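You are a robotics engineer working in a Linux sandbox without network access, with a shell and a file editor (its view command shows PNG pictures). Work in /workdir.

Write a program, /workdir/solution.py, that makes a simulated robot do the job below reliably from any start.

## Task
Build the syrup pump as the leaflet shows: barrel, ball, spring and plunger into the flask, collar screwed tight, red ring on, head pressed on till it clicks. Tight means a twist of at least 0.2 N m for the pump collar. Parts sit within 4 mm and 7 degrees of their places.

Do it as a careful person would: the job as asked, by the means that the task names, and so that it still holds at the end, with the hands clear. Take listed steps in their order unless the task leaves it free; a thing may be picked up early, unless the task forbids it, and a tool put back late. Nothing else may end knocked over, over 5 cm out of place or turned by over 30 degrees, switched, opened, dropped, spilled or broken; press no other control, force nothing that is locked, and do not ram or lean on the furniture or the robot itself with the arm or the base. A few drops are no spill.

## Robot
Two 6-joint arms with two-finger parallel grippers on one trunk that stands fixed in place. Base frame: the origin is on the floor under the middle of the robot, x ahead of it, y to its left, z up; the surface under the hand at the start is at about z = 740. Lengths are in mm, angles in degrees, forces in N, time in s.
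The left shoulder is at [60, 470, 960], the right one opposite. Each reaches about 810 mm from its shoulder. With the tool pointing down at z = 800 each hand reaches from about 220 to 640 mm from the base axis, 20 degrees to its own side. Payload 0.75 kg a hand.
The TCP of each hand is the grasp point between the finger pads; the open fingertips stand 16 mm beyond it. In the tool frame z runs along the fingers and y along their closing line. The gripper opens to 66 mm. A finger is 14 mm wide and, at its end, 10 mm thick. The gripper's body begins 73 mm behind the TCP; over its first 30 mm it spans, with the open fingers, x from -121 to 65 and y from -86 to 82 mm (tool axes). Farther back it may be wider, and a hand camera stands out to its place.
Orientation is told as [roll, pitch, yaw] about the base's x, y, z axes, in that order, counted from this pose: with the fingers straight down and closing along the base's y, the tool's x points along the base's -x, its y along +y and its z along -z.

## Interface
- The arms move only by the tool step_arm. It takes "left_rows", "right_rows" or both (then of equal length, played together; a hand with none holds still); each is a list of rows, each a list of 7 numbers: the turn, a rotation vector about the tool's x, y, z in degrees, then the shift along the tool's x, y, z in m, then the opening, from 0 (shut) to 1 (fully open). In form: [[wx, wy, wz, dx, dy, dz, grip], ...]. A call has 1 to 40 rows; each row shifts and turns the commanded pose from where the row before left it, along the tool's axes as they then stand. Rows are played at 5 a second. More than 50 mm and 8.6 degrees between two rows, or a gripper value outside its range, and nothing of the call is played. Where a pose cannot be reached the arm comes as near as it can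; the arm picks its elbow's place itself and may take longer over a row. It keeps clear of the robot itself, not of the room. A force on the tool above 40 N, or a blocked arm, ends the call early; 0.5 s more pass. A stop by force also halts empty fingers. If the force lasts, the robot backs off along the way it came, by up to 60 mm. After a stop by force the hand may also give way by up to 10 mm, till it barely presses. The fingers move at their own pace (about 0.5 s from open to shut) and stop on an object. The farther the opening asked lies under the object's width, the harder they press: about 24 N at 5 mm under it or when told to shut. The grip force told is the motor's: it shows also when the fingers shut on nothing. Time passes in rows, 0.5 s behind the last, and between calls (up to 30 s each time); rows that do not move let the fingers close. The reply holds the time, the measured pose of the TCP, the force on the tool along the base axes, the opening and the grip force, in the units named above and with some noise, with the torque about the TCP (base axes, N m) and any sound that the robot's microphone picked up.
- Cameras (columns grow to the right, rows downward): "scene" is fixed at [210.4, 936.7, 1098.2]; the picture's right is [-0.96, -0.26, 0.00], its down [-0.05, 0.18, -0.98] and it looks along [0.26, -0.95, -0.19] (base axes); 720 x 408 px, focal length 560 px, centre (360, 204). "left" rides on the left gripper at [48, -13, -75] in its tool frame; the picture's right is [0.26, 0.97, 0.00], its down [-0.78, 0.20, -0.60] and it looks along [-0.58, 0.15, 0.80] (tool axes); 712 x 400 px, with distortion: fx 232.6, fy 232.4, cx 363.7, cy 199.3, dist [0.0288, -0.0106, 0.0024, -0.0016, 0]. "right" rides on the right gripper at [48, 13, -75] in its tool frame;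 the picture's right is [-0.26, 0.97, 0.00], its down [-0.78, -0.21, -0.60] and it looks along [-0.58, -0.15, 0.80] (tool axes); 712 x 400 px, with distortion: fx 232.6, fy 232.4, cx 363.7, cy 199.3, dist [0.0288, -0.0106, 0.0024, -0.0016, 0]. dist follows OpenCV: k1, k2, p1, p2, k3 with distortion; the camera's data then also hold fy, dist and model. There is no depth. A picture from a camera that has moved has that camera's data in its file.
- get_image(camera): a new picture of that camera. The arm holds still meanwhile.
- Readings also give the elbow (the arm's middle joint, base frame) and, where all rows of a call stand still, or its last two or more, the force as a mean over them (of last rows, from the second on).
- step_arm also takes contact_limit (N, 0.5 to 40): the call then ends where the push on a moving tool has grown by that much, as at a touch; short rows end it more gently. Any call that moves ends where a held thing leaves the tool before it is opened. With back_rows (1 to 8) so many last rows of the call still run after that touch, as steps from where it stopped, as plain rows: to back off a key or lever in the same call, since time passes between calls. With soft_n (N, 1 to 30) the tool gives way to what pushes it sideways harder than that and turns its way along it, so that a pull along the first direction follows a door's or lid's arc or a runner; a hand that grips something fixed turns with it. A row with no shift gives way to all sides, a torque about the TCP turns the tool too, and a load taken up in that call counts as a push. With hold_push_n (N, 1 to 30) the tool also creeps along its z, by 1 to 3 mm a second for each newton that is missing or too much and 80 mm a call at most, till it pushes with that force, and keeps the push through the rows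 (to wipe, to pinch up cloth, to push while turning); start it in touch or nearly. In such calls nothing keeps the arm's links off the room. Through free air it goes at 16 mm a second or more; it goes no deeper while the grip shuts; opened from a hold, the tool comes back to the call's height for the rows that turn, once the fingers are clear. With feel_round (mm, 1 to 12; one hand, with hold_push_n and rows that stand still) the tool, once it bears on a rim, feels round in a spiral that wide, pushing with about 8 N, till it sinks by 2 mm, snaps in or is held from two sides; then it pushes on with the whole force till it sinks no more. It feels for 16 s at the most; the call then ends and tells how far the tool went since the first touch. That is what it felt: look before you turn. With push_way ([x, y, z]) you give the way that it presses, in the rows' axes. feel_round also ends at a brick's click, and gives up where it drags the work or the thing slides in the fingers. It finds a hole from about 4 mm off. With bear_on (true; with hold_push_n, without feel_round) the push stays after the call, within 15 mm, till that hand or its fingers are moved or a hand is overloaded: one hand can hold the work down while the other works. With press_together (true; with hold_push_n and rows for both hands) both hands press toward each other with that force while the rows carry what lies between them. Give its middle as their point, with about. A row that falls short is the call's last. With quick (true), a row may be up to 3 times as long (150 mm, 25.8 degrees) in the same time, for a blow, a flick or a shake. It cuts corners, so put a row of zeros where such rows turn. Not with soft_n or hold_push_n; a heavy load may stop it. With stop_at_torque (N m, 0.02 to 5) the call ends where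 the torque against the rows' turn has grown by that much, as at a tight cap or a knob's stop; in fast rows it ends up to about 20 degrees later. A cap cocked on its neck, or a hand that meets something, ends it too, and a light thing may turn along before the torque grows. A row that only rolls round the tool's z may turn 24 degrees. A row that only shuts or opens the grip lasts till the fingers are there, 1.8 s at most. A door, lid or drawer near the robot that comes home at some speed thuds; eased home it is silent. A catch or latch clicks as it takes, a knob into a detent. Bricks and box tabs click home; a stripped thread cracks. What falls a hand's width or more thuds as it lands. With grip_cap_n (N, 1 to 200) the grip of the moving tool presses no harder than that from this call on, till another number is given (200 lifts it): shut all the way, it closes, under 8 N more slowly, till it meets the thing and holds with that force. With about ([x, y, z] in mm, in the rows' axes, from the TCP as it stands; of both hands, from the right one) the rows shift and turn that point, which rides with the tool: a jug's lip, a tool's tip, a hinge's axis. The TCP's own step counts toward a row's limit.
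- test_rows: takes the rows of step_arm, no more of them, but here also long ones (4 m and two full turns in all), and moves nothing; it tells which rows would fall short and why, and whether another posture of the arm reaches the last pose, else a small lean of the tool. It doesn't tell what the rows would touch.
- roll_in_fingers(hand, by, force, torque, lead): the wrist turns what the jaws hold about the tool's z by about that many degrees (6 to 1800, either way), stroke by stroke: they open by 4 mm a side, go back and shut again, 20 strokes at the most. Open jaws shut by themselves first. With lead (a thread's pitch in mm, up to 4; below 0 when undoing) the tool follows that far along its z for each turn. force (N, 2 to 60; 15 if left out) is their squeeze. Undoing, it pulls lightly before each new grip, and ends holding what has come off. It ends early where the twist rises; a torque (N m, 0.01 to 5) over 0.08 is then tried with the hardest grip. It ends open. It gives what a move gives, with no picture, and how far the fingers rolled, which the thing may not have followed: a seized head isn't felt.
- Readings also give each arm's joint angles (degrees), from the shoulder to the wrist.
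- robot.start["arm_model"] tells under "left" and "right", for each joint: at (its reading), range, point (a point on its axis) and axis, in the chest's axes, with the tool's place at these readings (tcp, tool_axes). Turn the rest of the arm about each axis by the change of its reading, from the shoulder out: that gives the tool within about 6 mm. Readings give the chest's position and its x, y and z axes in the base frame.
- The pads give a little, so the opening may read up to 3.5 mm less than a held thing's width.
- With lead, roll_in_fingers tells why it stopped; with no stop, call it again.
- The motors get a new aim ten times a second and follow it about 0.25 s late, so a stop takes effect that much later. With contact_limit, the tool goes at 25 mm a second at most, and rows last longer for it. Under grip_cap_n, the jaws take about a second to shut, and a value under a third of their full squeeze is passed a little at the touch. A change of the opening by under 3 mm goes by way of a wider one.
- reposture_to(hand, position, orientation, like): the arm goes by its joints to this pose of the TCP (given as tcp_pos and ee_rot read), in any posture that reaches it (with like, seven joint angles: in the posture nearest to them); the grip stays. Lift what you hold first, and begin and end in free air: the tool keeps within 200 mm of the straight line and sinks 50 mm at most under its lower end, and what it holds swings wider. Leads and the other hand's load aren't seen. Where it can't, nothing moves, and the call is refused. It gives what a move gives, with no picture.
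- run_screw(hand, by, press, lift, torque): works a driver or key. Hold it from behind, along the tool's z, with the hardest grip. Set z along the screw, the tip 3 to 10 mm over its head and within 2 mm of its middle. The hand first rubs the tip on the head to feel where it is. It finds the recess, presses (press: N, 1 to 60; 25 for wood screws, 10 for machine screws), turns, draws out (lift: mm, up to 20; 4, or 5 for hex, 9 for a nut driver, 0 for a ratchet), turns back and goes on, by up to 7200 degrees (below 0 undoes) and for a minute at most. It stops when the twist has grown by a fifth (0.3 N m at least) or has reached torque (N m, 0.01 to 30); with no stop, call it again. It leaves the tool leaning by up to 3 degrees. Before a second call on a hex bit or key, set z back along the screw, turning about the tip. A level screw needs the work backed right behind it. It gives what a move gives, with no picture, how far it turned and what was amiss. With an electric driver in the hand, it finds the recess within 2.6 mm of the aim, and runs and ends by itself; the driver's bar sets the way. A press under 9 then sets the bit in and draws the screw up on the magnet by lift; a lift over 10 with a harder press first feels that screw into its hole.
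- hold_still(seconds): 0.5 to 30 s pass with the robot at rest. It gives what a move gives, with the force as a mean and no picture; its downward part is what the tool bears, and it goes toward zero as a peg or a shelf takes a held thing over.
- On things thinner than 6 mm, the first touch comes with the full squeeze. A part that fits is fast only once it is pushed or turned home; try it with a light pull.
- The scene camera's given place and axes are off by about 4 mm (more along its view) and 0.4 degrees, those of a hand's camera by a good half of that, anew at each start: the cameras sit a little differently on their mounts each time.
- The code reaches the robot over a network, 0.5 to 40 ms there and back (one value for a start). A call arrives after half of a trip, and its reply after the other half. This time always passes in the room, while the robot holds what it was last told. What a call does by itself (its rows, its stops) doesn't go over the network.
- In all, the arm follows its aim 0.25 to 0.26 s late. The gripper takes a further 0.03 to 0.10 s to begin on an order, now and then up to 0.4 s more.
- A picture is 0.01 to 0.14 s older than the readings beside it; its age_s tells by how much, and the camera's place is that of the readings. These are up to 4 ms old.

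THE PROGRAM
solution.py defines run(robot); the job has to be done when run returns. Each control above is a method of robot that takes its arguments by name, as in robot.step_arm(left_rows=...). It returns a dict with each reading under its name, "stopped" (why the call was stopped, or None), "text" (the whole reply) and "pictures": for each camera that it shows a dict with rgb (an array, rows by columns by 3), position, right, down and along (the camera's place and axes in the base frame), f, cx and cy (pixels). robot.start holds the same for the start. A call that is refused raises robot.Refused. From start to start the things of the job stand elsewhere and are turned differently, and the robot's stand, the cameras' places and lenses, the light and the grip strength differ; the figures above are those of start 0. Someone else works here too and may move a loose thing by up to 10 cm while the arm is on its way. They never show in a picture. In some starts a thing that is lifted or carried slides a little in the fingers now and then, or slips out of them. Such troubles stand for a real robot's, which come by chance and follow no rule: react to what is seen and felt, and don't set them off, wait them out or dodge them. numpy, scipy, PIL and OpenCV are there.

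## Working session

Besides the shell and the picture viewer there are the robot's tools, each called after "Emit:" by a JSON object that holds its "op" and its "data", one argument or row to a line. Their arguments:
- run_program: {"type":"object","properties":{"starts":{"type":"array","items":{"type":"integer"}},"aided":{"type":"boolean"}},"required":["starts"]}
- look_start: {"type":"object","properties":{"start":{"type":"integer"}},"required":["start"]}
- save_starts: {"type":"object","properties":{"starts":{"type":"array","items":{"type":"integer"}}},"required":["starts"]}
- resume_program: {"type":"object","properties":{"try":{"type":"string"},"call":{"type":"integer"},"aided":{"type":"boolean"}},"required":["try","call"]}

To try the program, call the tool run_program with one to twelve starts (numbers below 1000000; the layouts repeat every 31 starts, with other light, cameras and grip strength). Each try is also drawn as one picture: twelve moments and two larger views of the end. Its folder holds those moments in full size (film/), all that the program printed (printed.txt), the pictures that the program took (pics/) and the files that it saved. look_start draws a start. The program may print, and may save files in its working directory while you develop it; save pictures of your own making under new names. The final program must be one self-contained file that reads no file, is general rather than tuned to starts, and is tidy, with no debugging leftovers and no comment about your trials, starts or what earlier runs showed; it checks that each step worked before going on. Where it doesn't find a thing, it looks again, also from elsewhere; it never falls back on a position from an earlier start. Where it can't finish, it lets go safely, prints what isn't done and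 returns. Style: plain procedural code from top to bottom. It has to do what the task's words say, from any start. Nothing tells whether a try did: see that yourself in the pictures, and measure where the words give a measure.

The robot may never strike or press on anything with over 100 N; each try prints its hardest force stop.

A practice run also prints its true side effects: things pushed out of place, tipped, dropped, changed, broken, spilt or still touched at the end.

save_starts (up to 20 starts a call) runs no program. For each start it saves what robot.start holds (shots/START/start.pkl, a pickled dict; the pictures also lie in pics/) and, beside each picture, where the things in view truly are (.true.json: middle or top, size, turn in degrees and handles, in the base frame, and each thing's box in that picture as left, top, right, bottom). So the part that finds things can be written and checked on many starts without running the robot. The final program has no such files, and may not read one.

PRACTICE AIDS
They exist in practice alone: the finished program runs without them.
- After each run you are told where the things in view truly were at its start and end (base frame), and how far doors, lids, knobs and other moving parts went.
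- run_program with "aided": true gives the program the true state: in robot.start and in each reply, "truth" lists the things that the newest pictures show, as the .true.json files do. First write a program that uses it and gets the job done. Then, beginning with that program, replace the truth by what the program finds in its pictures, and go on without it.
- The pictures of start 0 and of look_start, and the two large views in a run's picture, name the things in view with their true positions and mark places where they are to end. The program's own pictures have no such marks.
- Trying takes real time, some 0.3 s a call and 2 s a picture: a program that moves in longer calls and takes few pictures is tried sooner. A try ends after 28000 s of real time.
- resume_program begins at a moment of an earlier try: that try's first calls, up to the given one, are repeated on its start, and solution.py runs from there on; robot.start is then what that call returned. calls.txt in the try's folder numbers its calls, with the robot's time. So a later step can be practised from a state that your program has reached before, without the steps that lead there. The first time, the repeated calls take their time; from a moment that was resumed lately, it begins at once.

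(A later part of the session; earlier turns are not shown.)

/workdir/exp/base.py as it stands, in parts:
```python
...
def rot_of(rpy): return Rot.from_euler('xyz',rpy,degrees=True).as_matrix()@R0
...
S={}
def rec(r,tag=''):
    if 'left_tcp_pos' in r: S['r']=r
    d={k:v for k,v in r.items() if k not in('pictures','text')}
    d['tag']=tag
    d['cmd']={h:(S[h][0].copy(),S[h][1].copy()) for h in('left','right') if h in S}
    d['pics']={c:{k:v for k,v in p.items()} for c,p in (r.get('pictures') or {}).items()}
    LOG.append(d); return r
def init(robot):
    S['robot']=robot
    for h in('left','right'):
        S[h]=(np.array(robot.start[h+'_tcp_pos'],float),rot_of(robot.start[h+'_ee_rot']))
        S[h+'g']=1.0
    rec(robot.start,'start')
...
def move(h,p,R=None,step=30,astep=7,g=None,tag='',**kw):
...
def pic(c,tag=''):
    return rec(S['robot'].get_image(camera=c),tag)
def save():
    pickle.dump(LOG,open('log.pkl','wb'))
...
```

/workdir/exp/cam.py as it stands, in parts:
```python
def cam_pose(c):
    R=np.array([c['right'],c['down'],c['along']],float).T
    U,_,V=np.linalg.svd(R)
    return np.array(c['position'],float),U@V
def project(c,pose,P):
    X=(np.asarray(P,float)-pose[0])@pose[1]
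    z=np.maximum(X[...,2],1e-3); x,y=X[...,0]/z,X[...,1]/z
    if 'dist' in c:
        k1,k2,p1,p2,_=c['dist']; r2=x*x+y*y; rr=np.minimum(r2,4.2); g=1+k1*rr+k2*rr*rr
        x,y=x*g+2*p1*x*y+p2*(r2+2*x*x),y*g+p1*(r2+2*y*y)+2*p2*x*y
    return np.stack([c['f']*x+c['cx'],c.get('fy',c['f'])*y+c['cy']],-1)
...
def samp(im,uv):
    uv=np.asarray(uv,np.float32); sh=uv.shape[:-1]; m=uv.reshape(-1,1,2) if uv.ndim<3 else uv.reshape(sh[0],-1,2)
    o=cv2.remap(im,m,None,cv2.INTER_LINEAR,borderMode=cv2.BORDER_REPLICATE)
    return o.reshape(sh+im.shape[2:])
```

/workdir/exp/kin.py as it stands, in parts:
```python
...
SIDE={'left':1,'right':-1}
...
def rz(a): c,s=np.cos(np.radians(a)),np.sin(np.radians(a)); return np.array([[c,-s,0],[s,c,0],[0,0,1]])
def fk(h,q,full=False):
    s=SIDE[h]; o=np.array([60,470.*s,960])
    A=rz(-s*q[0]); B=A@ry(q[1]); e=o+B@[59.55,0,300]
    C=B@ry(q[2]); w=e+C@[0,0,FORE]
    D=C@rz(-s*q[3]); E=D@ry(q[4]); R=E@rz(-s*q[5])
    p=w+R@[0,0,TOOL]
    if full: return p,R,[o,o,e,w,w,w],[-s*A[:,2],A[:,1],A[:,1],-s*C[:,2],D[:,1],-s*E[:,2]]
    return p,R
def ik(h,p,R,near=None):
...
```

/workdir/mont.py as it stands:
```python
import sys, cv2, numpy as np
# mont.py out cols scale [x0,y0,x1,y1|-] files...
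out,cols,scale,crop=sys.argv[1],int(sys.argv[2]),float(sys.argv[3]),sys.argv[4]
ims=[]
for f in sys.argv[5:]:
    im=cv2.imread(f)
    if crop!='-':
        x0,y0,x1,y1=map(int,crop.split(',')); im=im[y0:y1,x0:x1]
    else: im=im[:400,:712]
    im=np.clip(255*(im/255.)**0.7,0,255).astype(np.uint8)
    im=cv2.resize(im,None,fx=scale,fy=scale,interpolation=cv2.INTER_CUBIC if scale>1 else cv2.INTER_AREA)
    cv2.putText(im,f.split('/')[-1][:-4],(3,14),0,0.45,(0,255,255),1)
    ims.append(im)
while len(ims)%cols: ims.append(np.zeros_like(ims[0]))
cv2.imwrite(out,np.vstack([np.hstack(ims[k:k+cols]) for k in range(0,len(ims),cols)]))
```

```bash
cd /workdir && cat > tmp/fit3.py <<'E'
import sys
for f in('base','kin','cam'): exec(open(f'exp/{f}.py').read())
from scipy.optimize import least_squares
np.set_printoptions(precision=2,suppress=True,linewidth=200,formatter={'float':lambda x:f'{x:5.2f}'})
out=pickle.load(open('tmp/fit1.pkl','rb'))
def grav(h,q):
    p,R,O,A=fk(h,q,True)
    ms=[(0.8,(O[1]+O[2])/2,1),(0.7,O[2]*.45+O[3]*.55,2),(0.9,O[3]+R@[-10,0,90],5)]
    return np.array([sum(m*9.81*np.cross(c-O[j],[0,0,-1])@A[j]/1000 for m,c,k in ms if k>=j) for j in range(6)])
sig=dict(off=[3]*6,cam=[2,2,2,.3,.3,.3],flex=[1]*4,board=[3,3,.5],size=[3,3,3,1],intr=[3]*4,bl=[.5]*6,gain=[1]*6,base=[3,3,3,1,1],sgrav=[.3]*3,s2=[.5]*12,link=[2]*6)
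for run,res in out.items():
 for h in('left','right'):
  D=[r for r in res if r['h']==h and np.median(abs(r['res']))<.11 and abs(r['x'][:3]).max()<13 and (r['tag']=='cal' or r['tag']=='step')]
  for r in D:
    r['g']=grav(h,r['q']); p,R=fk(h,r['q']); cp=cam_pose(r['c']); r['rel']=(R.T@(cp[0]-p),R.T@cp[1]); r['sg']=np.sign(r['qc']-r['q']+[0,1.1,.55,0,-.1,0])
  for use in (['size'],['size','bl'],['size','bl','flex'],['size','bl','s2'],['size','bl','link'],['size','bl','intr']):
    use=['off','cam','board']+use; sg=np.concatenate([sig[k] for k in use]); ix=np.cumsum([0]+[len(sig[k]) for k in use])
    def un(y):
        x={k:np.zeros(len(v)) for k,v in sig.items()}; x.update({k:y[ix[i]:ix[i+1]] for i,k in enumerate(use)}); return x
    def f(y):
        x=un(y); o=[]
        for r in D:
            a=np.radians(r['q'])
            q=r['q']+x['off']+np.r_[0,x['flex']*r['g'][1:5],0]+x['bl']*r['sg']+x['s2'][:6]*np.sin(2*a)+x['s2'][6:]*np.cos(2*a)
            p,R,O,A=fk(h,q,True); k=x['link']; p=p+k[0]*(O[2]-O[1])/306+k[1]*(O[3]-O[2])/300+k[2]*A[1]+k[3]*A[4]+k[4]*np.cross(A[1],A[0])+k[5]*np.cross(A[4],A[3])
            pose=(p+R@(r['rel'][0]+x['cam'][:3]),R@Rot.from_rotvec(x['cam'][3:],degrees=True).as_matrix()@r['rel'][1])
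            c=dict(r['c']); c['f']+=x['intr'][0]; c['fy']+=x['intr'][1]; c['cx']+=x['intr'][2]; c['cy']+=x['intr'][3]
            P=r['P']-[425,-35,0]; P=P*[1+x['size'][0]/160,1+x['size'][1]/135,1]; P[:,2]+=(P[:,2]<744)*x['size'][2]
            P=P@rz(x['board'][2]).T+[425+x['board'][0],-35+x['board'][1],0]
            o.append(((project(c,pose,P)-r['E'])*r['n']).sum(1)+x['size'][3])
        return np.r_[np.concatenate(o),y/sg*.3]
    o=least_squares(f,np.zeros(len(sg)),loss='cauchy',f_scale=.5); x=un(o.x)
    print(run[-2:],h[0],'med',np.median(abs(o.fun)).round(3),' '.join(k+str(x[k]) for k in (use if len(use)==5 else use[-1:])))
E
OMP_NUM_THREADS=1 python3 tmp/fit3.py; python3 mont.py tmp/b.png 2 2 0,0,356,200 runs/005_start15/pics/0{17,20}_left.png
```

```text
t8 l med 0.222 size[-0.97 -0.75  2.31  0.41]
t8 l med 0.194 off[-0.62 -0.28  0.23  0.87  0.99  1.97] cam[-0.84 -2.62 -2.14 -0.11 -0.24  0.18] board[-1.90  1.08  0.22] size[-0.75 -0.39  2.25  0.29] bl[ 0.01 -0.01 -0.03 -0.05 -0.02 -0.13]
t8 l med 0.204 flex[ 0.02 -0.07 -0.13 -0.05]
t8 l med 0.17 s2[ 0.10  0.37 -0.12  0.00  0.05 -0.01 -0.16 -0.04  0.04 -0.10 -0.07 -0.03]
t8 l med 0.179 link[-5.09 -5.44 -0.02 -0.58 -1.07 -0.40]
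t8 l med 0.189 intr[ 1.06  1.06 -0.40 -0.25]
t8 r med 0.263 size[-0.72 -0.89 -1.84  0.50]
t8 r med 0.224 off[ 0.23 -0.46  0.59 -1.62  1.25 -1.82] cam[-0.49  0.11  1.01 -0.02 -0.06 -0.17] board[-4.78 -2.14 -0.23] size[-0.77 -0.74 -2.36  0.38] bl[ 0.01  0.00  0.01 -0.02  0.01 -0.10]
t8 r med 0.215 flex[ 0.03 -0.34 -0.16  0.13]
t8 r med 0.195 s2[ 0.02  0.39 -0.29  0.04 -0.19  0.07 -0.04 -0.02  0.01  0.12 -0.01  0.08]
t8 r med 0.21 link[-7.91 -4.19  2.59 -0.62 -6.51  0.51]
t8 r med 0.215 intr[ 0.18  0.28 -0.72 -0.08]
15 l med 0.34 size[ 0.54  0.14  2.86 -0.03]
15 l med 0.28 off[-1.62 -0.56  0.23  3.72  0.98 -0.93] cam[-0.43  2.99 -1.89 -0.23 -0.02  0.05] board[-0.47 -0.60  0.19] size[ 2.29  2.03  2.30 -0.61] bl[ 0.08  0.01 -0.01 -0.14 -0.04 -0.08]
15 l med 0.236 flex[ 0.01 -0.06 -0.57 -0.29]
15 l med 0.236 s2[ 0.17  0.14 -0.07  0.23 -0.04  0.06 -0.06 -0.16 -0.02  0.04 -0.17  0.00]
15 l med 0.228 link[-7.87 -9.70 -0.55  0.52 -0.81  0.51]
15 l med 0.251 intr[-1.60  0.22  1.11 -1.53]
15 r med 0.482 size[ 2.06  1.75  1.20 -0.27]
15 r med 0.384 off[ 0.44 -0.58  0.27 -0.85  0.01 -1.46] cam[ 2.42 -0.28 -4.33 -0.09 -0.23  0.26] board[-0.64 -1.17  0.05] size[ 0.71  0.30 -0.40  0.51] bl[ 0.03  0.03  0.05 -0.04  0.04 -0.09]
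15 r med 0.328 flex[ 0.05 -0.47 -0.38  0.14]
15 r med 0.293 s2[-0.24  0.89 -0.43 -0.24  0.09 -0.05  0.02  0.53  0.82 -0.21 -0.30  0.15]
15 r med 0.343 link[-9.74 -4.71  0.85 -1.86 -6.54  2.02]
15 r med 0.321 intr[-2.25 -0.80 -0.28 -3.74]
```

View /workdir/tmp/b.png

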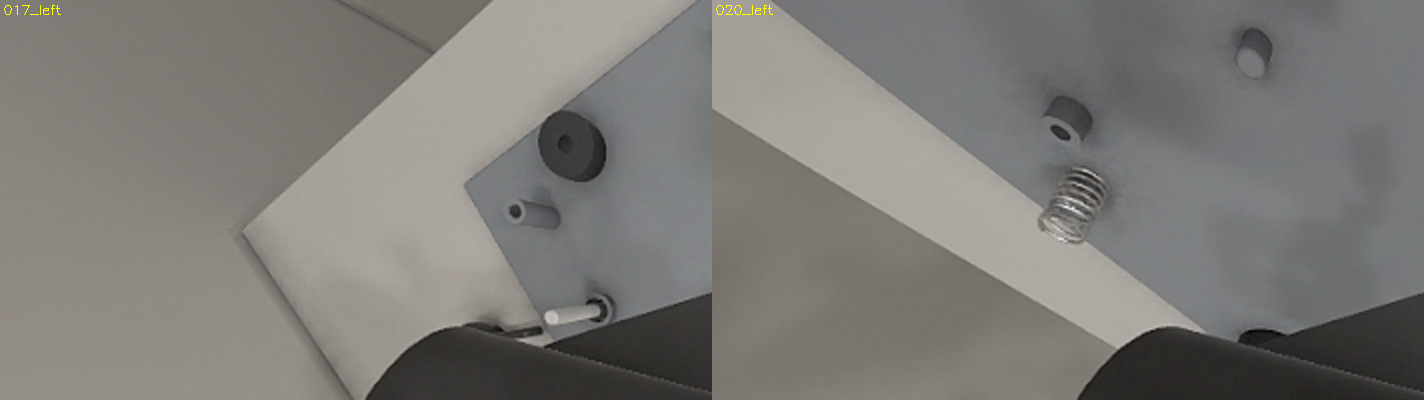

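```bash
cd /workdir && python3 - <<'E'
import pickle, numpy as np, cv2
rows=[]
for h in('left','right'):
    st=np.array([pickle.load(open(f'shots/{i}/start.pkl','rb'))['pictures'][h]['rgb'].mean(2) for i in range(31)])
    m=np.median(st,0); m=np.clip(m/ m.max(),0,1)**.5*255
    rows.append(cv2.resize(m.astype(np.uint8),None,fx=2,fy=2,interpolation=cv2.INTER_CUBIC)[160:])
cv2.imwrite('tmp/a.png',np.vstack(rows))
ims=[]
for i in range(12):
    im=pickle.load(open(f'shots/{i}/start.pkl','rb'))['pictures']['left']['rgb'][110:200,260:470]
    im=cv2.resize((255*(im/255.)**.6).astype(np.uint8),None,fx=2.2,fy=2.2,interpolation=cv2.INTER_CUBIC); im[::22,::2]=(255,0,0); im[::2,::22]=(255,0,0); ims.append(im)
cv2.imwrite('tmp/b.png',np.vstack([np.hstack(ims[k:k+3]) for k in range(0,12,3)])[...,::-1])
E
```

```text
(no output)
```

View /workdir/tmp/b.png

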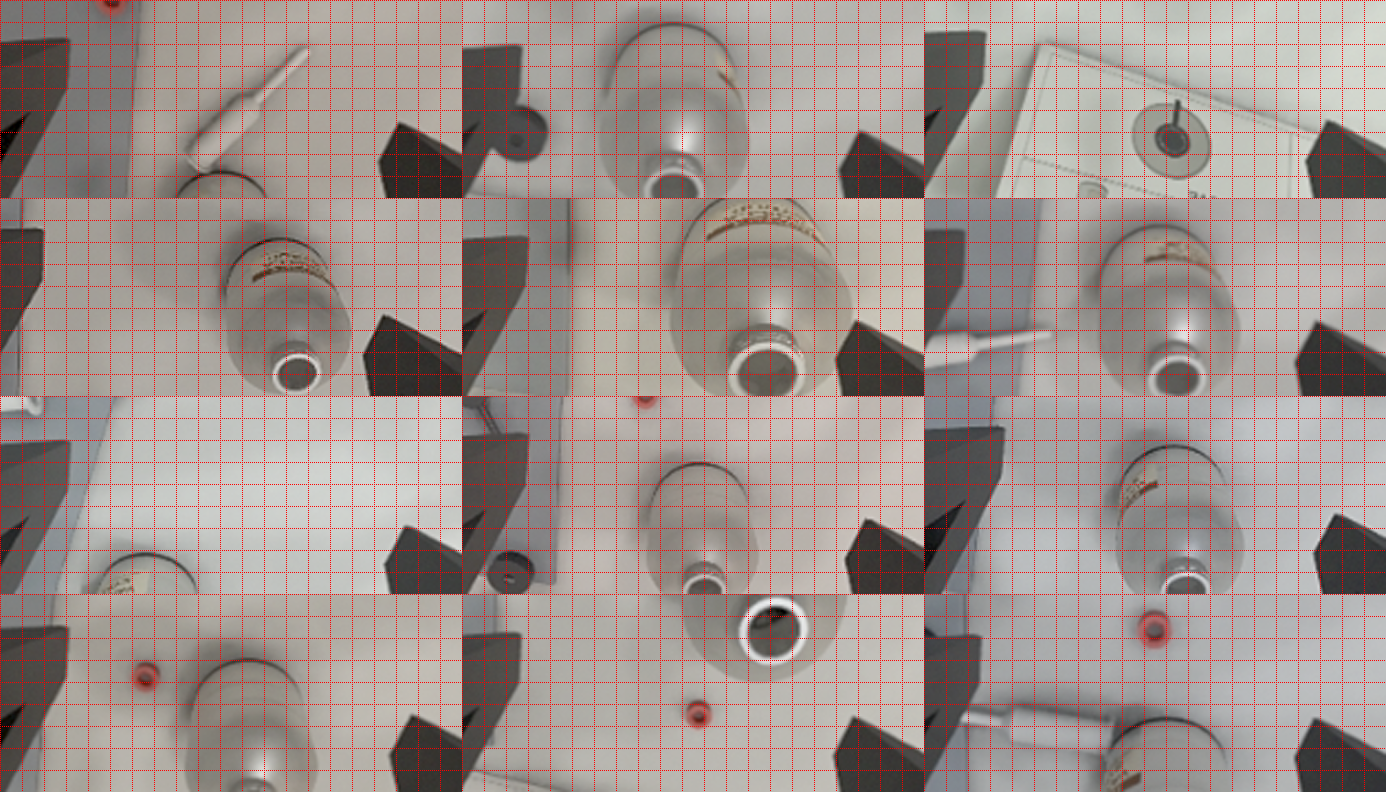

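```bash
cd /workdir && cat exp/base.py exp/kin.py - > solution.py <<'E'
def run(robot):
    init(robot)
    for h in('left','right'):
        s=SIDE[h]
        p=np.array([330,s*380.,1020]);R=rot_of([0,0,0])
        r=rec(robot.reposture_to(hand=h,position=list(p),orientation=[0,0,0]),'repo'); S[h]=(p,R)
    for h in('left','right'):
        s=SIDE[h]
        p=np.array([400,s*420.,1020]) if s<0 else np.array([400,420.,960])
        move(h,[380,s*400.,1020],rot_of([0,-10,s*-90 if s<0 else 0]))
        for g in(1,.8,.6,.4,.2,.1,0):
            move(h,S[h][0],g=g); move(h,S[h][0],g=g); pic(h,'fing')
        move(h,[330,s*380.,1020],rot_of([0,0,0]))
    if robot.start['left_tcp_pos'][0]==309.8:
        h='left'
        p=np.array([430,100.,960]);R=rot_of([0,0,-30])
        move(h,[p[0],p[1],1000],R);move(h,p,R)
        q=ik(h,p,R)
        for j in (0,1,2,4):
            for dq in list(np.arange(1,31)*.1)+[3]*4:
                qq=q.copy();qq[j]+=dq
                move(h,*fk(h,qq),tag=f'j{j}')
            move(h,p,R)
        for k in range(12):
            move(h,p+[0,0,20],R); move(h,p,R,tag='rep')
        for k in range(12):
            move(h,p+[0,0,20],R); move(h,p,R,step=1,tag='slow')
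        for k in range(6):
            rec(robot.hold_still(seconds=3),'hold')
    save()
E
```

```text
(no output)
```

Emit:
{"op": "run_program", "data": {
  "starts": [0,3,5,7]
}}

```text
start 0: the program ran to its end; ended at 242 s after 244 calls; force stops 0; side effects: none; picture: runs/006_start0/film.png
truly, at the start (base frame, mm): syrup flask middle [575.0, 216.0, 815.0], turned -19.0 degrees; pump barrel middle [454.0, 215.0, 752.0], turned 60.0 degrees; valve ball middle [343.0, 29.0, 754.0], turned -52.0 degrees; pump spring middle [406.0, -182.0, 755.0], turned -76.0 degrees; pump plunger middle [570.0, -10.0, 785.0], turned -88.0 degrees; portion ring middle [386.0, 94.0, 754.0], turned 46.0 degrees; pump collar middle [443.0, -111.0, 758.0], turned -59.0 degrees; pump head middle [573.0, -118.0, 762.0], turned -59.0 degrees; pump parts board middle [466.0, -19.0, 766.0], turned -88.0 degrees
truly, at the end (base frame, mm): syrup flask middle [575.0, 216.0, 815.0], turned -19.0 degrees; pump barrel middle [454.0, 215.0, 752.0], turned 60.0 degrees; valve ball middle [343.0, 29.0, 754.0], turned -52.0 degrees; pump spring middle [406.0, -182.0, 755.0], turned -76.0 degrees; pump plunger middle [570.0, -10.0, 785.0], turned -88.0 degrees; portion ring middle [386.0, 94.0, 754.0], turned 46.0 degrees; pump collar middle [443.0, -111.0, 758.0], turned -59.0 degrees; pump head middle [573.0, -118.0, 762.0], turned -59.0 degrees; pump parts board middle [466.0, -19.0, 766.0], turned -88.0 degrees; pump leaflet middle [762.0, 223.0, 873.0], turned -88.0 degrees

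start 3: the program ran to its end; ended at 35 s after 48 calls; force stops 0; side effects: none; picture: runs/006_start3/film.png
truly, at the start (base frame, mm): syrup flask middle [416.0, 280.0, 815.0], turned -86.0 degrees; pump barrel middle [622.0, 76.0, 755.0], turned 31.0 degrees; valve ball middle [560.0, -233.0, 746.0], turned 158.0 degrees; pump spring middle [306.0, -138.0, 755.0], turned 123.0 degrees; pump plunger middle [583.0, -78.0, 785.0], turned -91.0 degrees; portion ring middle [537.0, 25.0, 754.0], turned -116.0 degrees; pump collar middle [436.0, 20.0, 758.0], turned 137.0 degrees; pump head middle [612.0, 1.0, 762.0], turned 69.0 degrees; pump parts board middle [478.0, -82.0, 766.0], turned -91.0 degrees
truly, at the end (base frame, mm): syrup flask middle [416.0, 280.0, 815.0], turned -86.0 degrees; pump barrel middle [622.0, 76.0, 755.0], turned 31.0 degrees; pump spring middle [306.0, -138.0, 755.0], turned 123.0 degrees; pump plunger middle [583.0, -78.0, 785.0], turned -91.0 degrees; portion ring middle [537.0, 25.0, 754.0], turned -116.0 degrees; pump collar middle [436.0, 20.0, 758.0], turned 137.0 degrees; pump head middle [612.0, 1.0, 762.0], turned 69.0 degrees; pump parts board middle [478.0, -82.0, 766.0], turned -91.0 degrees

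start 5: the program ran to its end; ended at 34 s after 48 calls; force stops 0; side effects: none; picture: runs/006_start5/film.png
truly, at the start (base frame, mm): syrup flask middle [381.0, 149.0, 815.0], turned -102.0 degrees; pump barrel middle [461.0, 7.0, 760.0], turned 21.0 degrees; valve ball middle [301.0, -45.0, 754.0], turned 72.0 degrees; pump spring middle [380.0, -258.0, 755.0], turned 99.0 degrees; pump plunger middle [530.0, -80.0, 785.0], turned -90.0 degrees; portion ring middle [480.0, 194.0, 746.0], turned 78.0 degrees; pump collar middle [471.0, -170.0, 758.0], turned 141.0 degrees; pump head middle [566.0, -251.0, 754.0], turned -54.0 degrees; pump parts board middle [425.0, -85.0, 766.0], turned -90.0 degrees
truly, at the end (base frame, mm): syrup flask middle [381.0, 149.0, 815.0], turned -102.0 degrees; pump barrel middle [461.0, 7.0, 760.0], turned 21.0 degrees; pump spring middle [380.0, -258.0, 755.0], turned 99.0 degrees; pump plunger middle [530.0, -80.0, 785.0], turned -90.0 degrees; portion ring middle [480.0, 194.0, 746.0], turned 78.0 degrees; pump collar middle [471.0, -170.0, 758.0], turned 141.0 degrees; pump head middle [566.0, -251.0, 754.0], turned -54.0 degrees; pump parts board middle [425.0, -85.0, 766.0], turned -90.0 degrees

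start 7: the program ran to its end; ended at 35 s after 48 calls; force stops 0; side effects: none; picture: runs/006_start7/film.png
truly, at the start (base frame, mm): syrup flask middle [466.0, 240.0, 815.0], turned 113.0 degrees; pump barrel middle [509.0, -79.0, 760.0], turned 136.0 degrees; valve ball middle [294.0, -81.0, 754.0], turned 51.0 degrees; pump spring middle [247.0, -96.0, 747.0], turned -92.0 degrees; pump plunger middle [528.0, -26.0, 785.0], turned -90.0 degrees; portion ring middle [367.0, 173.0, 746.0], turned 98.0 degrees; pump collar middle [566.0, 62.0, 758.0], turned -27.0 degrees; pump head middle [399.0, 45.0, 762.0], turned 119.0 degrees; pump parts board middle [423.0, -32.0, 766.0], turned -90.0 degrees
truly, at the end (base frame, mm): syrup flask middle [466.0, 240.0, 815.0], turned 113.0 degrees; pump barrel middle [509.0, -79.0, 760.0], turned 136.0 degrees; pump spring middle [247.0, -96.0, 747.0], turned -92.0 degrees; pump plunger middle [528.0, -26.0, 785.0], turned -90.0 degrees; portion ring middle [367.0, 173.0, 746.0], turned 98.0 degrees; pump collar middle [566.0, 62.0, 758.0], turned -27.0 degrees; pump head middle [399.0, 45.0, 762.0], turned 119.0 degrees; pump leaflet middle [710.0, 230.0, 873.0], turned -90.0 degrees; pump parts board middle [423.0, -32.0, 766.0], turned -90.0 degrees
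```

```bash
cd /workdir && cat > tmp/t.py <<'E'
exec(open('exp/base.py').read()); exec(open('exp/kin.py').read())
np.set_printoptions(precision=2,suppress=True,linewidth=250,formatter={'float':lambda x:f'{x:5.2f}'})
L=pickle.load(open(f'runs/006_start0/log.pkl','rb')); h='left'
for j in (0,1,2,4):
      D=[d for d in L if d['tag']==f'j{j}' and 'left_tcp_pos' in d]
      qc=np.array([ik(h,*d['cmd'][h]) for d in D]); qm=np.array([ik(h,d[h+'_tcp_pos'],rot_of(d[h+'_ee_rot'])) for d in D])
      print(h[0],j,'  ',qm[:,j]-qc[0,j]+.1)
      print('  other',qm[:,(j+1)%3]-qc[0,(j+1)%3])
for t in('rep','slow','hold'):
    D=[d for d in L if d['tag']==t]
    P=np.array([np.array(d['left_tcp_pos'])-d['cmd'][h][0] for d in D]); print(t);print(P.T)
E
python3 tmp/t.py;  python3 mont.py tmp/b.png 2 1 0,80,712,400 $(ls runs/006_start3/pics/*left.png | sed -n '2p;4p;6p;8p') $(ls runs/006_start3/pics/*right.png | sed -n '2p;6p')
```

```text
l 0    [-0.24 -0.06 -0.03  0.08  0.16  0.26  0.36  0.47  0.57  0.65  0.78  0.85  1.00  1.00  1.21  1.22  1.24  1.27  1.52  1.69  1.78  1.89  1.89  2.05  2.19  2.31  2.29  2.42  2.49  2.63  2.64  2.63  2.64  2.65]
  other [ 0.99  0.90  0.90  0.94  0.95  0.98  0.98  0.96  0.96  1.03  0.95  0.90  0.96  0.98  0.98  0.99  1.01  0.97  0.98  0.99  1.06  1.07  1.11  1.07  1.07  1.12  1.13  1.13  1.12  1.10  1.08  1.19  1.17  1.16]
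l 1    [ 1.08  1.12  1.12  1.38  1.55  1.57  1.52  1.62  1.98  1.96  1.97  2.38  2.38  2.30  2.37  2.40  2.34  2.58  2.83  2.81  2.80  3.04  3.05  3.48  3.48  3.43  3.43  3.74  3.74  3.86  3.79  3.78  3.78  3.78]
  other [ 0.12  0.07  0.08 -0.22 -0.14 -0.17 -0.08 -0.15 -0.24 -0.21 -0.18 -0.36 -0.34 -0.18 -0.30 -0.28  0.05 -0.09 -0.21 -0.16 -0.11 -0.01 -0.02 -0.15 -0.15 -0.05  0.04 -0.09 -0.06 -0.22 -0.08 -0.01  0.01  0.02]
l 2    [-0.14  0.20  0.04 -0.02  0.03  0.05  0.38  0.64  0.68  0.70  0.63  0.65  0.73  0.78  1.32  1.67  1.61  1.60  1.75  1.82  1.90  1.93  1.95  1.95  2.19  2.15  2.57  2.84  2.92  2.95  2.99  2.99  3.05  3.04]
  other [-0.00 -0.00  0.01  0.01 -0.01 -0.00  0.01  0.02 -0.03 -0.03 -0.02 -0.01  0.00  0.04 -0.02 -0.01  0.03  0.03  0.04  0.04  0.04  0.04  0.02  0.02  0.04  0.02  0.02  0.05  0.02  0.08  0.09  0.09  0.09  0.09]
l 4    [ 0.56  0.69  0.71  1.42  1.44  1.28  1.29  1.53  1.54  1.54  1.56  1.81  1.87  1.89  1.91  2.80  2.94  2.76  2.76  2.74  2.74  2.74  3.51  3.54  3.54  3.54  3.41  3.87  3.87  3.87  3.87  3.87  3.87  3.87]
  other [ 0.35  0.15  0.14 -0.27 -0.29 -0.13 -0.15 -0.24 -0.23 -0.23 -0.24 -0.09 -0.15 -0.17 -0.23 -0.43 -0.60 -0.47 -0.47 -0.45 -0.45 -0.45 -0.69 -0.74 -0.74 -0.74 -0.64 -0.71 -0.71 -0.71 -0.71 -0.71 -0.71 -0.71]
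rep
[[ 0.60  0.60  0.10 -0.40 -0.40  0.00  0.90  0.40  0.20  0.30  0.40  0.30]
 [-0.80 -0.70 -0.20  0.30  0.30 -0.20 -1.10 -0.70 -0.50 -0.30 -0.60 -0.40]
 [-4.60 -5.00 -6.10 -7.00 -8.40 -6.50 -4.60 -6.10 -7.30 -7.80 -7.30 -5.50]]
slow
[[ 0.50  0.40 -0.30  0.30  0.20  0.20  0.00  0.00  0.50  0.10  0.10 -0.30]
 [-0.80 -0.60  0.20 -0.30 -0.30  0.00 -0.30 -0.10 -0.30 -0.10 -0.10  0.20]
 [-7.00 -6.90 -10.20 -8.60 -8.20 -9.30 -8.50 -9.30 -8.70 -8.80 -8.60 -10.10]]
hold
[[-0.50 -0.60 -0.80 -0.90 -1.00 -1.10]
 [ 0.40  0.40  0.50  0.50  0.60  0.70]
 [-10.50 -10.60 -10.80 -11.00 -11.10 -11.30]]
```

View /workdir/tmp/b.png

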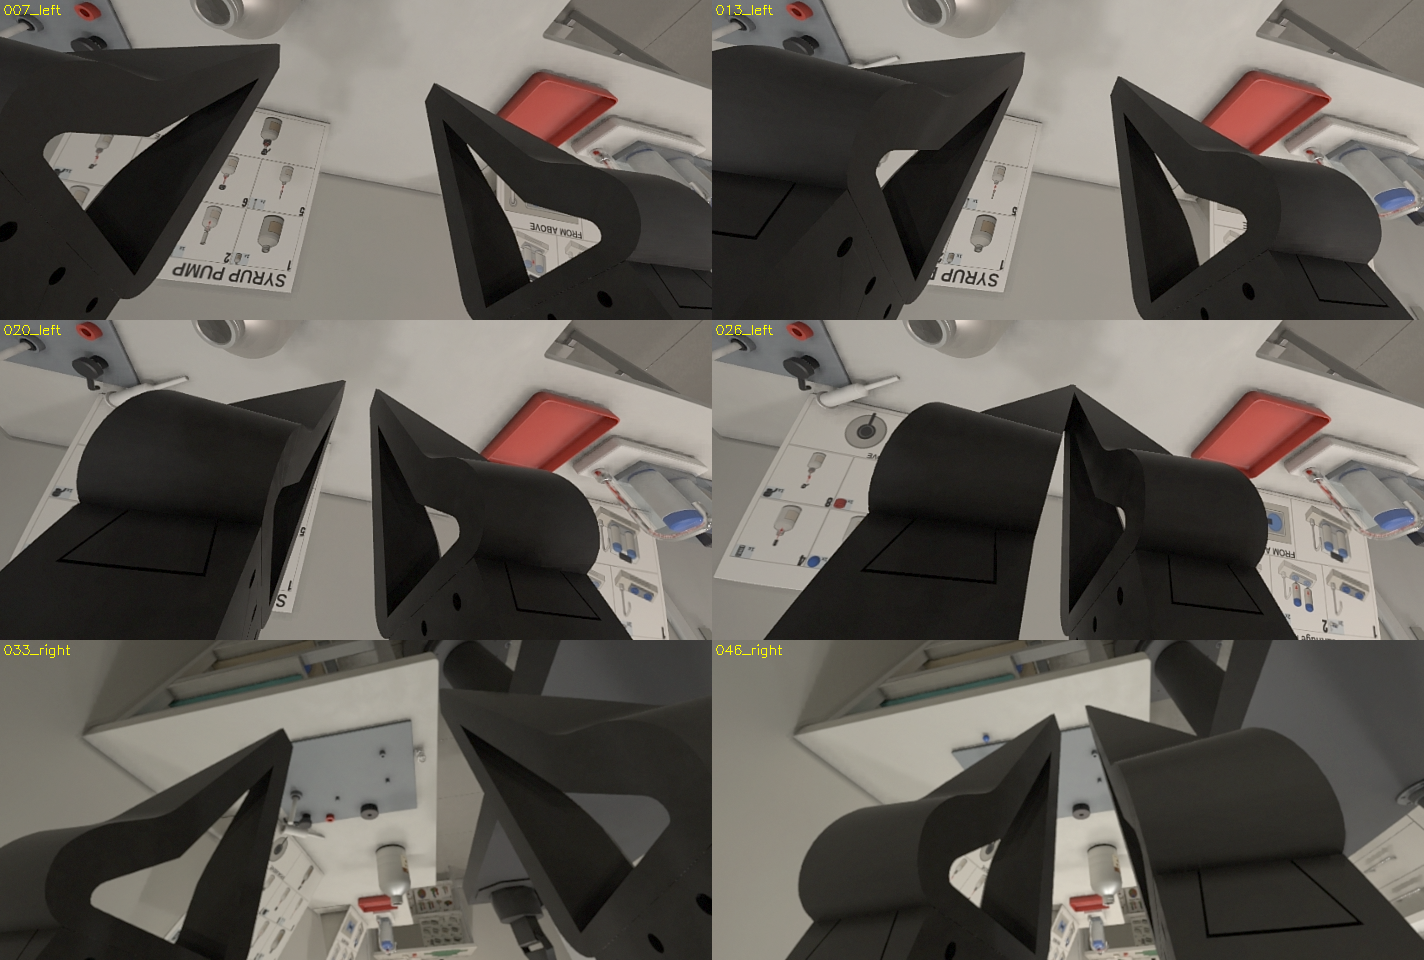

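```bash
cd /workdir && cat > tmp/fing.py <<'E'
import sys
for f in('base','kin','cam'): exec(open(f'exp/{f}.py').read())
from scipy.optimize import least_squares
from scipy.sparse import lil_matrix
np.set_printoptions(precision=2,suppress=True,linewidth=200,formatter={'float':lambda x:f'{x:6.2f}'})
V=[]
for st in(0,3,5,7):
  L=pickle.load(open(f'runs/006_start{st}/log.pkl','rb'))
  for d in L:
    if 'left_tcp_pos' in d: last=d
    if d['tag']=='fing':
        h=list(d['pics'])[0]; V.append(dict(k=(st,h),h=h,c=d['pics'][h],w=last[h+'_grip_width'],r=last))
for st in range(31):
    s=pickle.load(open(f'shots/{st}/start.pkl','rb'))
    for h in('left','right'): V.append(dict(k=(st,h),h=h,c=s['pictures'][h],w=s[h+'_grip_width'],r=s))
nom={}
for h in('left','right'):
    X=[]
    for v in V:
        if v['h']==h:
            R=rot_of(v['r'][h+'_ee_rot']); cp=cam_pose(v['c']); X.append(np.r_[R.T@(cp[0]-v['r'][h+'_tcp_pos']),(R.T@cp[1]).ravel()])
    X=np.array(X); m=X.mean(0); nom[h]=(m[:3],Rot.from_matrix(m[3:].reshape(3,3)).as_matrix()); print(h,m[:3],X.std(0)[:3],np.array2string(nom[h][1].T,formatter={'float':lambda x:f'{x:.4f}'}))
print([v['w'] for v in V[:14]])
keys=sorted({v['k'] for v in V}); 
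for v in V: v['g']=cv2.GaussianBlur(v['c']['rgb'].astype(np.float32).mean(2),(0,0),.6)
def pose(v,m): n=nom[v['h']]; return n[0]+m[:3],Rot.from_rotvec(m[3:],degrees=True).as_matrix()@n[1]
def tri(u1,w1,u2,w2,s):
    v=V[7*2]; f=lambda P:np.r_[project(v['c'],nom['left'],[P[0],s*(P[1]+w1/2),P[2]])-u1,project(v['c'],nom['left'],[P[0],s*(P[1]+w2/2),P[2]])-u2]
    o=least_squares(f,[0,0,0]); return o.x,o.fun
print(tri((280,124),66,(345,140),13.2,-1),tri((279,147),66,(345,163),13.2,-1),tri((434,163),66,(377,148),13.2,1),tri((426,179),66,(371,166),13.2,1))
print(tri((140,373),66,(275,371),13.2,-1),tri((463,390),66,(376,382),13.2,1),tri((530,228),66,(446,218),13.2,1))
pickle.dump((V,nom),open('tmp/V.pkl','wb'))
E
python3 tmp/fing.py
```

```text
left [ 47.88 -12.82 -74.84] [  0.42   0.46   0.12] [[0.2555 0.9668 0.0005]
 [-0.7759 0.2054 -0.5966]
 [-0.5769 0.1520 0.8026]]
right [ 47.67  12.46 -74.90] [  0.47   0.54   0.16] [[-0.2562 0.9666 0.0003]
 [-0.7760 -0.2055 -0.5964]
 [-0.5764 -0.1531 0.8027]]
[66.0, 53.1, 40.0, 26.1, 13.1, 5.7, 0.0, 66.0, 52.8, 40.1, 26.0, 13.1, 6.2, 0.2]
(array([  8.93,   4.07,  18.07]), array([  0.04,  -0.16,  -0.04,   0.16])) (array([  2.44,   2.17,  10.84]), array([ -0.05,   0.23,   0.06,  -0.25])) (array([  9.04,  -3.38,  17.56]), array([  0.10,  -0.40,  -0.10,   0.39])) (array([  0.53,  -3.59,  17.04]), array([  0.00,  -0.01,  -0.00,   0.01]))
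(array([-17.90,   9.18, -56.23]), array([  0.50,  -6.01,  -0.51,   6.44])) (array([-27.53,   4.06, -52.57]), array([ -0.03,   0.26,   0.02,  -0.24])) (array([ 12.99,  13.83, -24.96]), array([ -0.88,   4.03,   0.83,  -3.83]))
```

```bash
cd /workdir && cat > tmp/t.py <<'E'
for f in('base','kin','cam'): exec(open(f'exp/{f}.py').read())
np.set_printoptions(precision=2,suppress=True,linewidth=250,formatter={'float':lambda x:f'{x:6.2f}'})
V,nom=pickle.load(open('tmp/V.pkl','rb'))
L=pickle.load(open(f'runs/005_start8/log.pkl','rb'))
X={'left':[],'right':[]}
for d in L:
    if 'left_tcp_pos' in d: last=d
    for h,c in d['pics'].items():
        if h=='scene': continue
        R=rot_of(last[h+'_ee_rot']); cp=cam_pose(c)
        X[h].append(np.r_[R.T@(cp[0]-last[h+'_tcp_pos']),Rot.from_matrix(R.T@cp[1]@nom[h][1].T).as_rotvec(degrees=True),ik(h,last[h+'_tcp_pos'],R)])
for h in X:
    print(np.array(X[h])[:12]); print(np.array(X[h]).std(0)[:6])
print(np.array(X['left'])[25:].std(0))
E
python3 tmp/t.py
```

```text
[[ 47.19 -13.24 -74.92  -0.04   0.09  -0.07  49.48   2.23  82.82   0.01  96.02  49.37]
 [ 46.90 -12.81 -74.86   0.02   0.03  -0.10  23.40  43.43  41.23  16.34 104.51 -19.21]
 [ 47.42 -13.47 -74.54  -0.07   0.04  -0.14  70.24  36.97  69.71 -26.75  59.71  89.69]
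 [ 47.97 -13.06 -74.57  -0.01   0.03  -0.14  49.19  24.29  67.06  13.75  69.87  90.16]
 [ 46.83 -12.55 -74.04   0.03   0.06  -0.01  61.22  18.92 107.65 -32.25  32.02  31.62]
 [ 47.30 -13.20 -74.13  -0.06   0.08  -0.10  66.52  27.36  94.10 -30.96  41.34  50.88]
 [ 47.10 -12.64 -74.48   0.01   0.01  -0.04  67.98  24.57  88.88 -33.83  53.21  24.05]
 [ 47.49 -13.27 -74.49  -0.08   0.06  -0.03  65.47  48.17  38.17 -16.06  91.35  70.41]
 [ 47.21 -12.80 -74.46   0.03   0.07   0.00  71.27  35.83  68.58 -33.54  80.20  45.65]
 [ 46.89 -12.29 -74.83   0.05   0.01  -0.09  36.81  28.27  63.53  24.02  85.75 -30.93]
 [ 47.50 -12.90 -74.44  -0.01  -0.01  -0.03  71.66  26.77  95.58 -58.16  25.31 110.07]
 [ 47.71 -12.80 -74.24  -0.05   0.02  -0.09  66.11  39.30  81.08 -40.42  26.57  97.08]]
[  0.24   0.24   0.24   0.04   0.03   0.04]
[[ 47.41  13.43 -75.15   0.01   0.07  -0.12  53.00  21.02  72.34  -0.13  87.79  52.70]
 [ 47.47  13.40 -74.09   0.02   0.05   0.01  50.92  -4.16 105.99   8.86  48.89  65.46]
 [ 47.11  12.96 -74.75  -0.08   0.06  -0.10  51.48  22.44  76.68  15.36  76.02   2.90]
 [ 47.11  13.57 -74.51  -0.04  -0.04   0.00  60.23  18.88  90.40 -12.89  60.52  48.62]
 [ 47.41  13.19 -74.66  -0.01   0.02  -0.14  61.65  18.23 107.36 -32.91  41.38  61.59]
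 [ 47.66  13.12 -74.51  -0.10  -0.03  -0.04  34.95   3.38 109.86  17.32  54.53 -24.44]
 [ 47.64  13.33 -74.70  -0.04  -0.01  -0.06  49.71  19.15 101.30   2.22  50.26  39.55]
 [ 47.14  13.08 -74.89  -0.01   0.03  -0.11  51.41  15.45  89.28   2.97  62.69   0.70]
 [ 48.04  13.43 -74.77   0.03   0.02  -0.01  65.77  29.72  86.72 -14.06  57.21 127.26]
 [ 47.00  13.16 -74.89  -0.05  -0.04  -0.14  64.46  33.49  60.16 -19.90  99.89  39.04]
 [ 47.48  12.75 -74.35  -0.09  -0.02   0.04  22.22  22.95 114.37  71.63  43.77 -87.60]
 [ 46.59  12.48 -74.80  -0.02   0.03  -0.04  52.78  23.18  66.02  -2.20  83.40 -19.86]]
[  0.44   0.32   0.22   0.05   0.04   0.05]
[  0.16   0.11   0.15   0.03   0.02   0.03   0.75   0.76   0.79   0.77   0.84   0.76]
```

```bash
cd /workdir && cat > tmp/fing2.py <<'E'
import sys
for f in('base','kin','cam'): exec(open(f'exp/{f}.py').read())
from scipy.optimize import least_squares
np.set_printoptions(precision=2,suppress=True,linewidth=200,formatter={'float':lambda x:f'{x:6.2f}'})
V,nom=pickle.load(open('tmp/V.pkl','rb'))
for h in nom: nom[h]=(np.array([47.8,-12.7*SIDE[h],-74.85]),nom[h][1])
keys=sorted({v['k'] for v in V})
G0=np.array([[9,.3,17.8],[0.5,0,17],[14,19,-20],[-27,7,-53]],float)  # A,B,O,I
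def pose(v,m): n=nom[v['h']]; return n[0]+m[:3],Rot.from_rotvec(m[3:],degrees=True).as_matrix()@n[1]
SEG=[(0,2,np.linspace(.08,.7,8)),(1,0,np.linspace(.25,.75,3)),(3,1,np.linspace(.1,.95,12))]
def pts(G,w):
    P=[];T=[]
    for s in(-1,1):
        for a,b,t in SEG:
            Q=G[a]+t[:,None]*(G[b]-G[a]); d=(G[b]-G[a])/np.linalg.norm(G[b]-G[a])
            P.append((Q+[0,w/2,0])*[1,s,1]); T.append(np.tile(-s*d*[1,s,1],(len(t),1)))
    return np.vstack(P),np.vstack(T)
def meas(v,G,m,W):
    P,T=pts(G,v['w']); c=v['c']; ps=pose(v,m); u=project(c,ps,P); t=project(c,ps,P+T)-u; t/=np.linalg.norm(t,axis=1)[:,None]; n=np.c_[-t[:,1],t[:,0]]
    s=np.arange(-W-1,W+1.1,.5); Gs=samp(v['g'],u[:,None]+n[:,None]*s[None,:,None]); D=Gs[:,4:]-Gs[:,:-4]
    D=D*(samp(v['g'],u[:,None]+n[:,None]*(s[None,2:-2,None]-2.5))<np.percentile(v['g'][:120],60)*.45)
    j=D[:,1:-1].argmax(1)+1; r=np.arange(len(j)); a,b,cc=D[r,j-1],D[r,j],D[r,j+1]; off=s[j+2]+np.clip(.25*(a-cc)/np.minimum(a-2*b+cc,-1e-6),-.5,.5)
    v['E']=u+n*off[:,None]; v['n']=n; v['ok']=(b>20)&(v['w']>20)
def res(v,G,m): return (((project(v['c'],pose(v,m),pts(G,v['w'])[0])-v['E'])*v['n']).sum(1)*v['ok'])
M={k:np.zeros(6) for k in keys}; G=G0.copy(); sg=np.array([2.5,2.5,2.5,.25,.25,.25])
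from scipy.sparse import lil_matrix
for W in(16,10,6,4,3,2):
    for v in V: meas(v,G,M[v['k']],W)
    def f(x):
        G=x[:12].reshape(4,3); return np.concatenate([res(v,G,x[12+6*keys.index(v['k']):][:6]) for v in V]+[(x[12:].reshape(-1,6)/sg*.25).ravel(),(x[:12]-G0.ravel())/50])
    x=np.r_[G.ravel(),np.concatenate([M[k] for k in keys])]
    n=len(V[0]['ok']); Sp=lil_matrix((len(f(x)),len(x)),dtype=int)
    for i,v in enumerate(V): k=keys.index(v['k']); Sp[i*n:(i+1)*n,:12]=1; Sp[i*n:(i+1)*n,12+6*k:18+6*k]=1
    for i in range(len(x)): Sp[len(V)*n+i,(i+12)%len(x)]=1
    o=least_squares(f,x,jac_sparsity=Sp,loss='soft_l1',f_scale=max(.3,W/8),max_nfev=30,x_scale='jac'); G=o.x[:12].reshape(4,3); M={k:o.x[12+6*i:18+6*i] for i,k in enumerate(keys)}
    r=o.fun[:len(V)*n]; print(W,np.median(abs(r[r!=0])),(r!=0).mean(),G.ravel())
MM=np.array(list(M.values())); print(MM.mean(0),MM.std(0)); 
for k in keys[:8]+[(8,'left'),(8,'right'),(15,'left'),(15,'right')]: print(k,M[k])
R=np.array([res(v,G,M[v['k']]) for v in V if v['h']=='left' and v['w']>60]); R[R==0]=np.nan; print(np.nanmedian(R,0))
pickle.dump((G,M,nom),open('tmp/fing.pkl','wb'))
E
OMP_NUM_THREADS=1 python3 tmp/fing2.py
```

```text
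16 0.13792923377941935 0.7030213706705969 [  8.53   0.62  18.36  -1.39   0.26  17.27  15.62  18.38 -18.63 -29.93   8.20 -59.90]
10 0.14332167011788902 0.7098378776713338 [  8.46   0.61  18.10  -1.61   0.23  17.18  16.25  20.09 -22.91 -30.09   8.32 -61.14]
6 0.14298208221401096 0.7035740604274134 [  8.39   0.56  18.03  -1.53   0.07  16.82  18.47  25.61 -34.98 -30.17   8.33 -60.62]
4 0.12084718161483907 0.6976787030213707 [  8.54   0.46  17.74  -1.35  -0.02  16.52  21.03  30.04 -46.66 -29.59   8.02 -60.57]
3 0.11195362040973034 0.6941783345615328 [  8.60   0.42  17.63  -1.31  -0.03  16.46  23.38  34.72 -57.99 -29.31   7.88 -60.35]
2 0.11489337811580921 0.684966838614591 [  8.77   0.33  17.34  -1.13  -0.08  16.29  23.83  34.81 -59.08 -28.84   7.68 -60.23]
[  0.04  -0.05   0.02  -0.09   0.00  -0.06] [  1.87   1.41   2.09   0.18   0.16   0.24]
(0, 'left') [  0.66  -0.96  -2.22  -0.12  -0.08  -0.16]
(0, 'right') [ -0.72   0.86   2.84  -0.10  -0.25   0.07]
(1, 'left') [  0.88  -0.16   1.41  -0.19  -0.13  -0.27]
(1, 'right') [  0.81   0.13   0.31   0.11   0.06   0.24]
(2, 'left') [ -1.91  -0.20   0.97  -0.13   0.13  -0.37]
(2, 'right') [  1.90  -2.95   1.91   0.08   0.12   0.04]
(3, 'left') [ -0.54   3.53  -1.11  -0.10   0.17  -0.02]
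(3, 'right') [ -0.44   0.19   2.76  -0.09  -0.16  -0.08]
(8, 'left') [ -1.26  -2.97  -1.95  -0.16  -0.08  -0.36]
(8, 'right') [  0.45   0.43   1.17  -0.01  -0.10   0.17]
(15, 'left') [ -1.02   1.82   0.15  -0.47  -0.14  -0.34]
(15, 'right') [  1.89  -0.29  -3.59  -0.11  -0.12   0.32]
[ -0.17  -0.13  -0.07   0.01   0.11   0.19   0.33  -0.93  -0.00   0.03  -0.01   0.99  -0.26  -0.16  -0.14  -0.12  -0.05  -0.02   0.02  -0.01   0.04   0.05   0.08   0.09   0.11   0.04   0.04   0.00
  -0.03  -0.02  -0.08   0.01   0.06   0.10   1.02  -0.11  -0.06  -0.03  -0.06   0.01   0.01   0.05   0.02   0.01   0.03   0.08]
```

```bash
cd /workdir && cat > tmp/t.py <<'E'
for f in('base','kin','cam'): exec(open(f'exp/{f}.py').read())
np.set_printoptions(precision=3,suppress=True,linewidth=250)
def grav(h,q):
    p,R,O,A=fk(h,q,True)
    ms=[(0.8,(O[1]+O[2])/2,1),(0.7,O[2]*.45+O[3]*.55,2),(0.9,O[3]+R@[-10,0,90],5)]
    return np.array([sum(m*9.81*np.cross(c-O[j],[0,0,-1])@A[j]/1000 for m,c,k in ms if k>=j) for j in range(6)])
for run in('005_start8','005_start15'):
  L=[d for d in pickle.load(open(f'runs/{run}/log.pkl','rb')) if 'left_tcp_pos' in d]
  for h in('left','right'):
    X=[]
    for a,b in zip(L[5:],L[6:]):
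        if b['tag'] in('pose','via') and np.linalg.norm(a['cmd'][h][0]-b['cmd'][h][0])>5:
            qb=ik(h,*b['cmd'][h]); pa,Ra=a['cmd'][h]; pb,Rb=b['cmd'][h]
            q9=ik(h,pa+(pb-pa)*.8,Ra@Rot.from_rotvec(.8*Rot.from_matrix(Ra.T@Rb).as_rotvec()).as_matrix())
            qm=ik(h,b[h+'_tcp_pos'],rot_of(b[h+'_ee_rot'])); X.append((qm-qb,qb-q9,grav(h,qm)))
    X=np.array(X); out=[]
    for j in range(6):
        m=abs(X[:,1,j])>.6; s=np.sign(X[m,1,j]); g=X[m,2,j]
        A=np.c_[np.ones(m.sum()),g,-s,-s*abs(g)][:,[0,2] if j in(0,5) else [0,1,2] if j>1 else [0,1,2,3]]; x=np.linalg.lstsq(A,X[m,0,j],rcond=None)[0]
        out.append(f'j{j}{x.round(2)} sd{np.std(A@x-X[m,0,j]):.2f} g{g.min():.1f}..{g.max():.1f}')
    print(run,h,' '.join(out))
E
python3 tmp/t.py
```

```text
005_start8 left j0[-0.02  0.18] sd0.12 g0.0..0.0 j1[0.37 0.1  0.41 0.06] sd0.19 g4.6..9.3 j2[0.15 0.12 0.62] sd0.32 g3.0..4.2 j3[0.08 0.23 0.31] sd0.27 g-0.6..0.6 j4[-0.14  0.35  0.2 ] sd0.29 g-0.3..0.5 j5[-0.11  0.42] sd0.34 g-0.0..0.0
005_start8 right j0[0.02 0.2 ] sd0.11 g0.0..0.0 j1[0.52 0.07 0.17 0.07] sd0.18 g4.7..9.1 j2[-1.22  0.5   0.51] sd0.23 g2.9..4.1 j3[0.07 0.64 0.21] sd0.26 g-0.6..0.4 j4[-0.23  0.39  0.16] sd0.26 g-0.3..0.4 j5[-0.04  0.39] sd0.26 g-0.0..0.0
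005_start15 left j0[0.02 0.2 ] sd0.14 g0.0..0.0 j1[ 0.33  0.08 -0.36  0.15] sd0.20 g4.6..9.7 j2[-4.03  1.3   0.62] sd0.43 g3.5..4.2 j3[-0.02  0.35  0.27] sd0.20 g-0.6..0.6 j4[-0.18 -0.18  0.27] sd0.31 g-0.1..0.5 j5[-0.02  0.37] sd0.27 g-0.0..0.0
005_start15 right j0[-0.01  0.29] sd0.14 g0.0..0.0 j1[ 0.24  0.1  -0.44  0.18] sd0.24 g4.6..8.8 j2[-1.58  0.63  0.62] sd0.37 g2.9..4.2 j3[-0.13  0.5   0.29] sd0.20 g-0.6..0.3 j4[-0.18  0.25  0.19] sd0.27 g-0.3..0.3 j5[0.07 0.4 ] sd0.26 g-0.0..0.0
```

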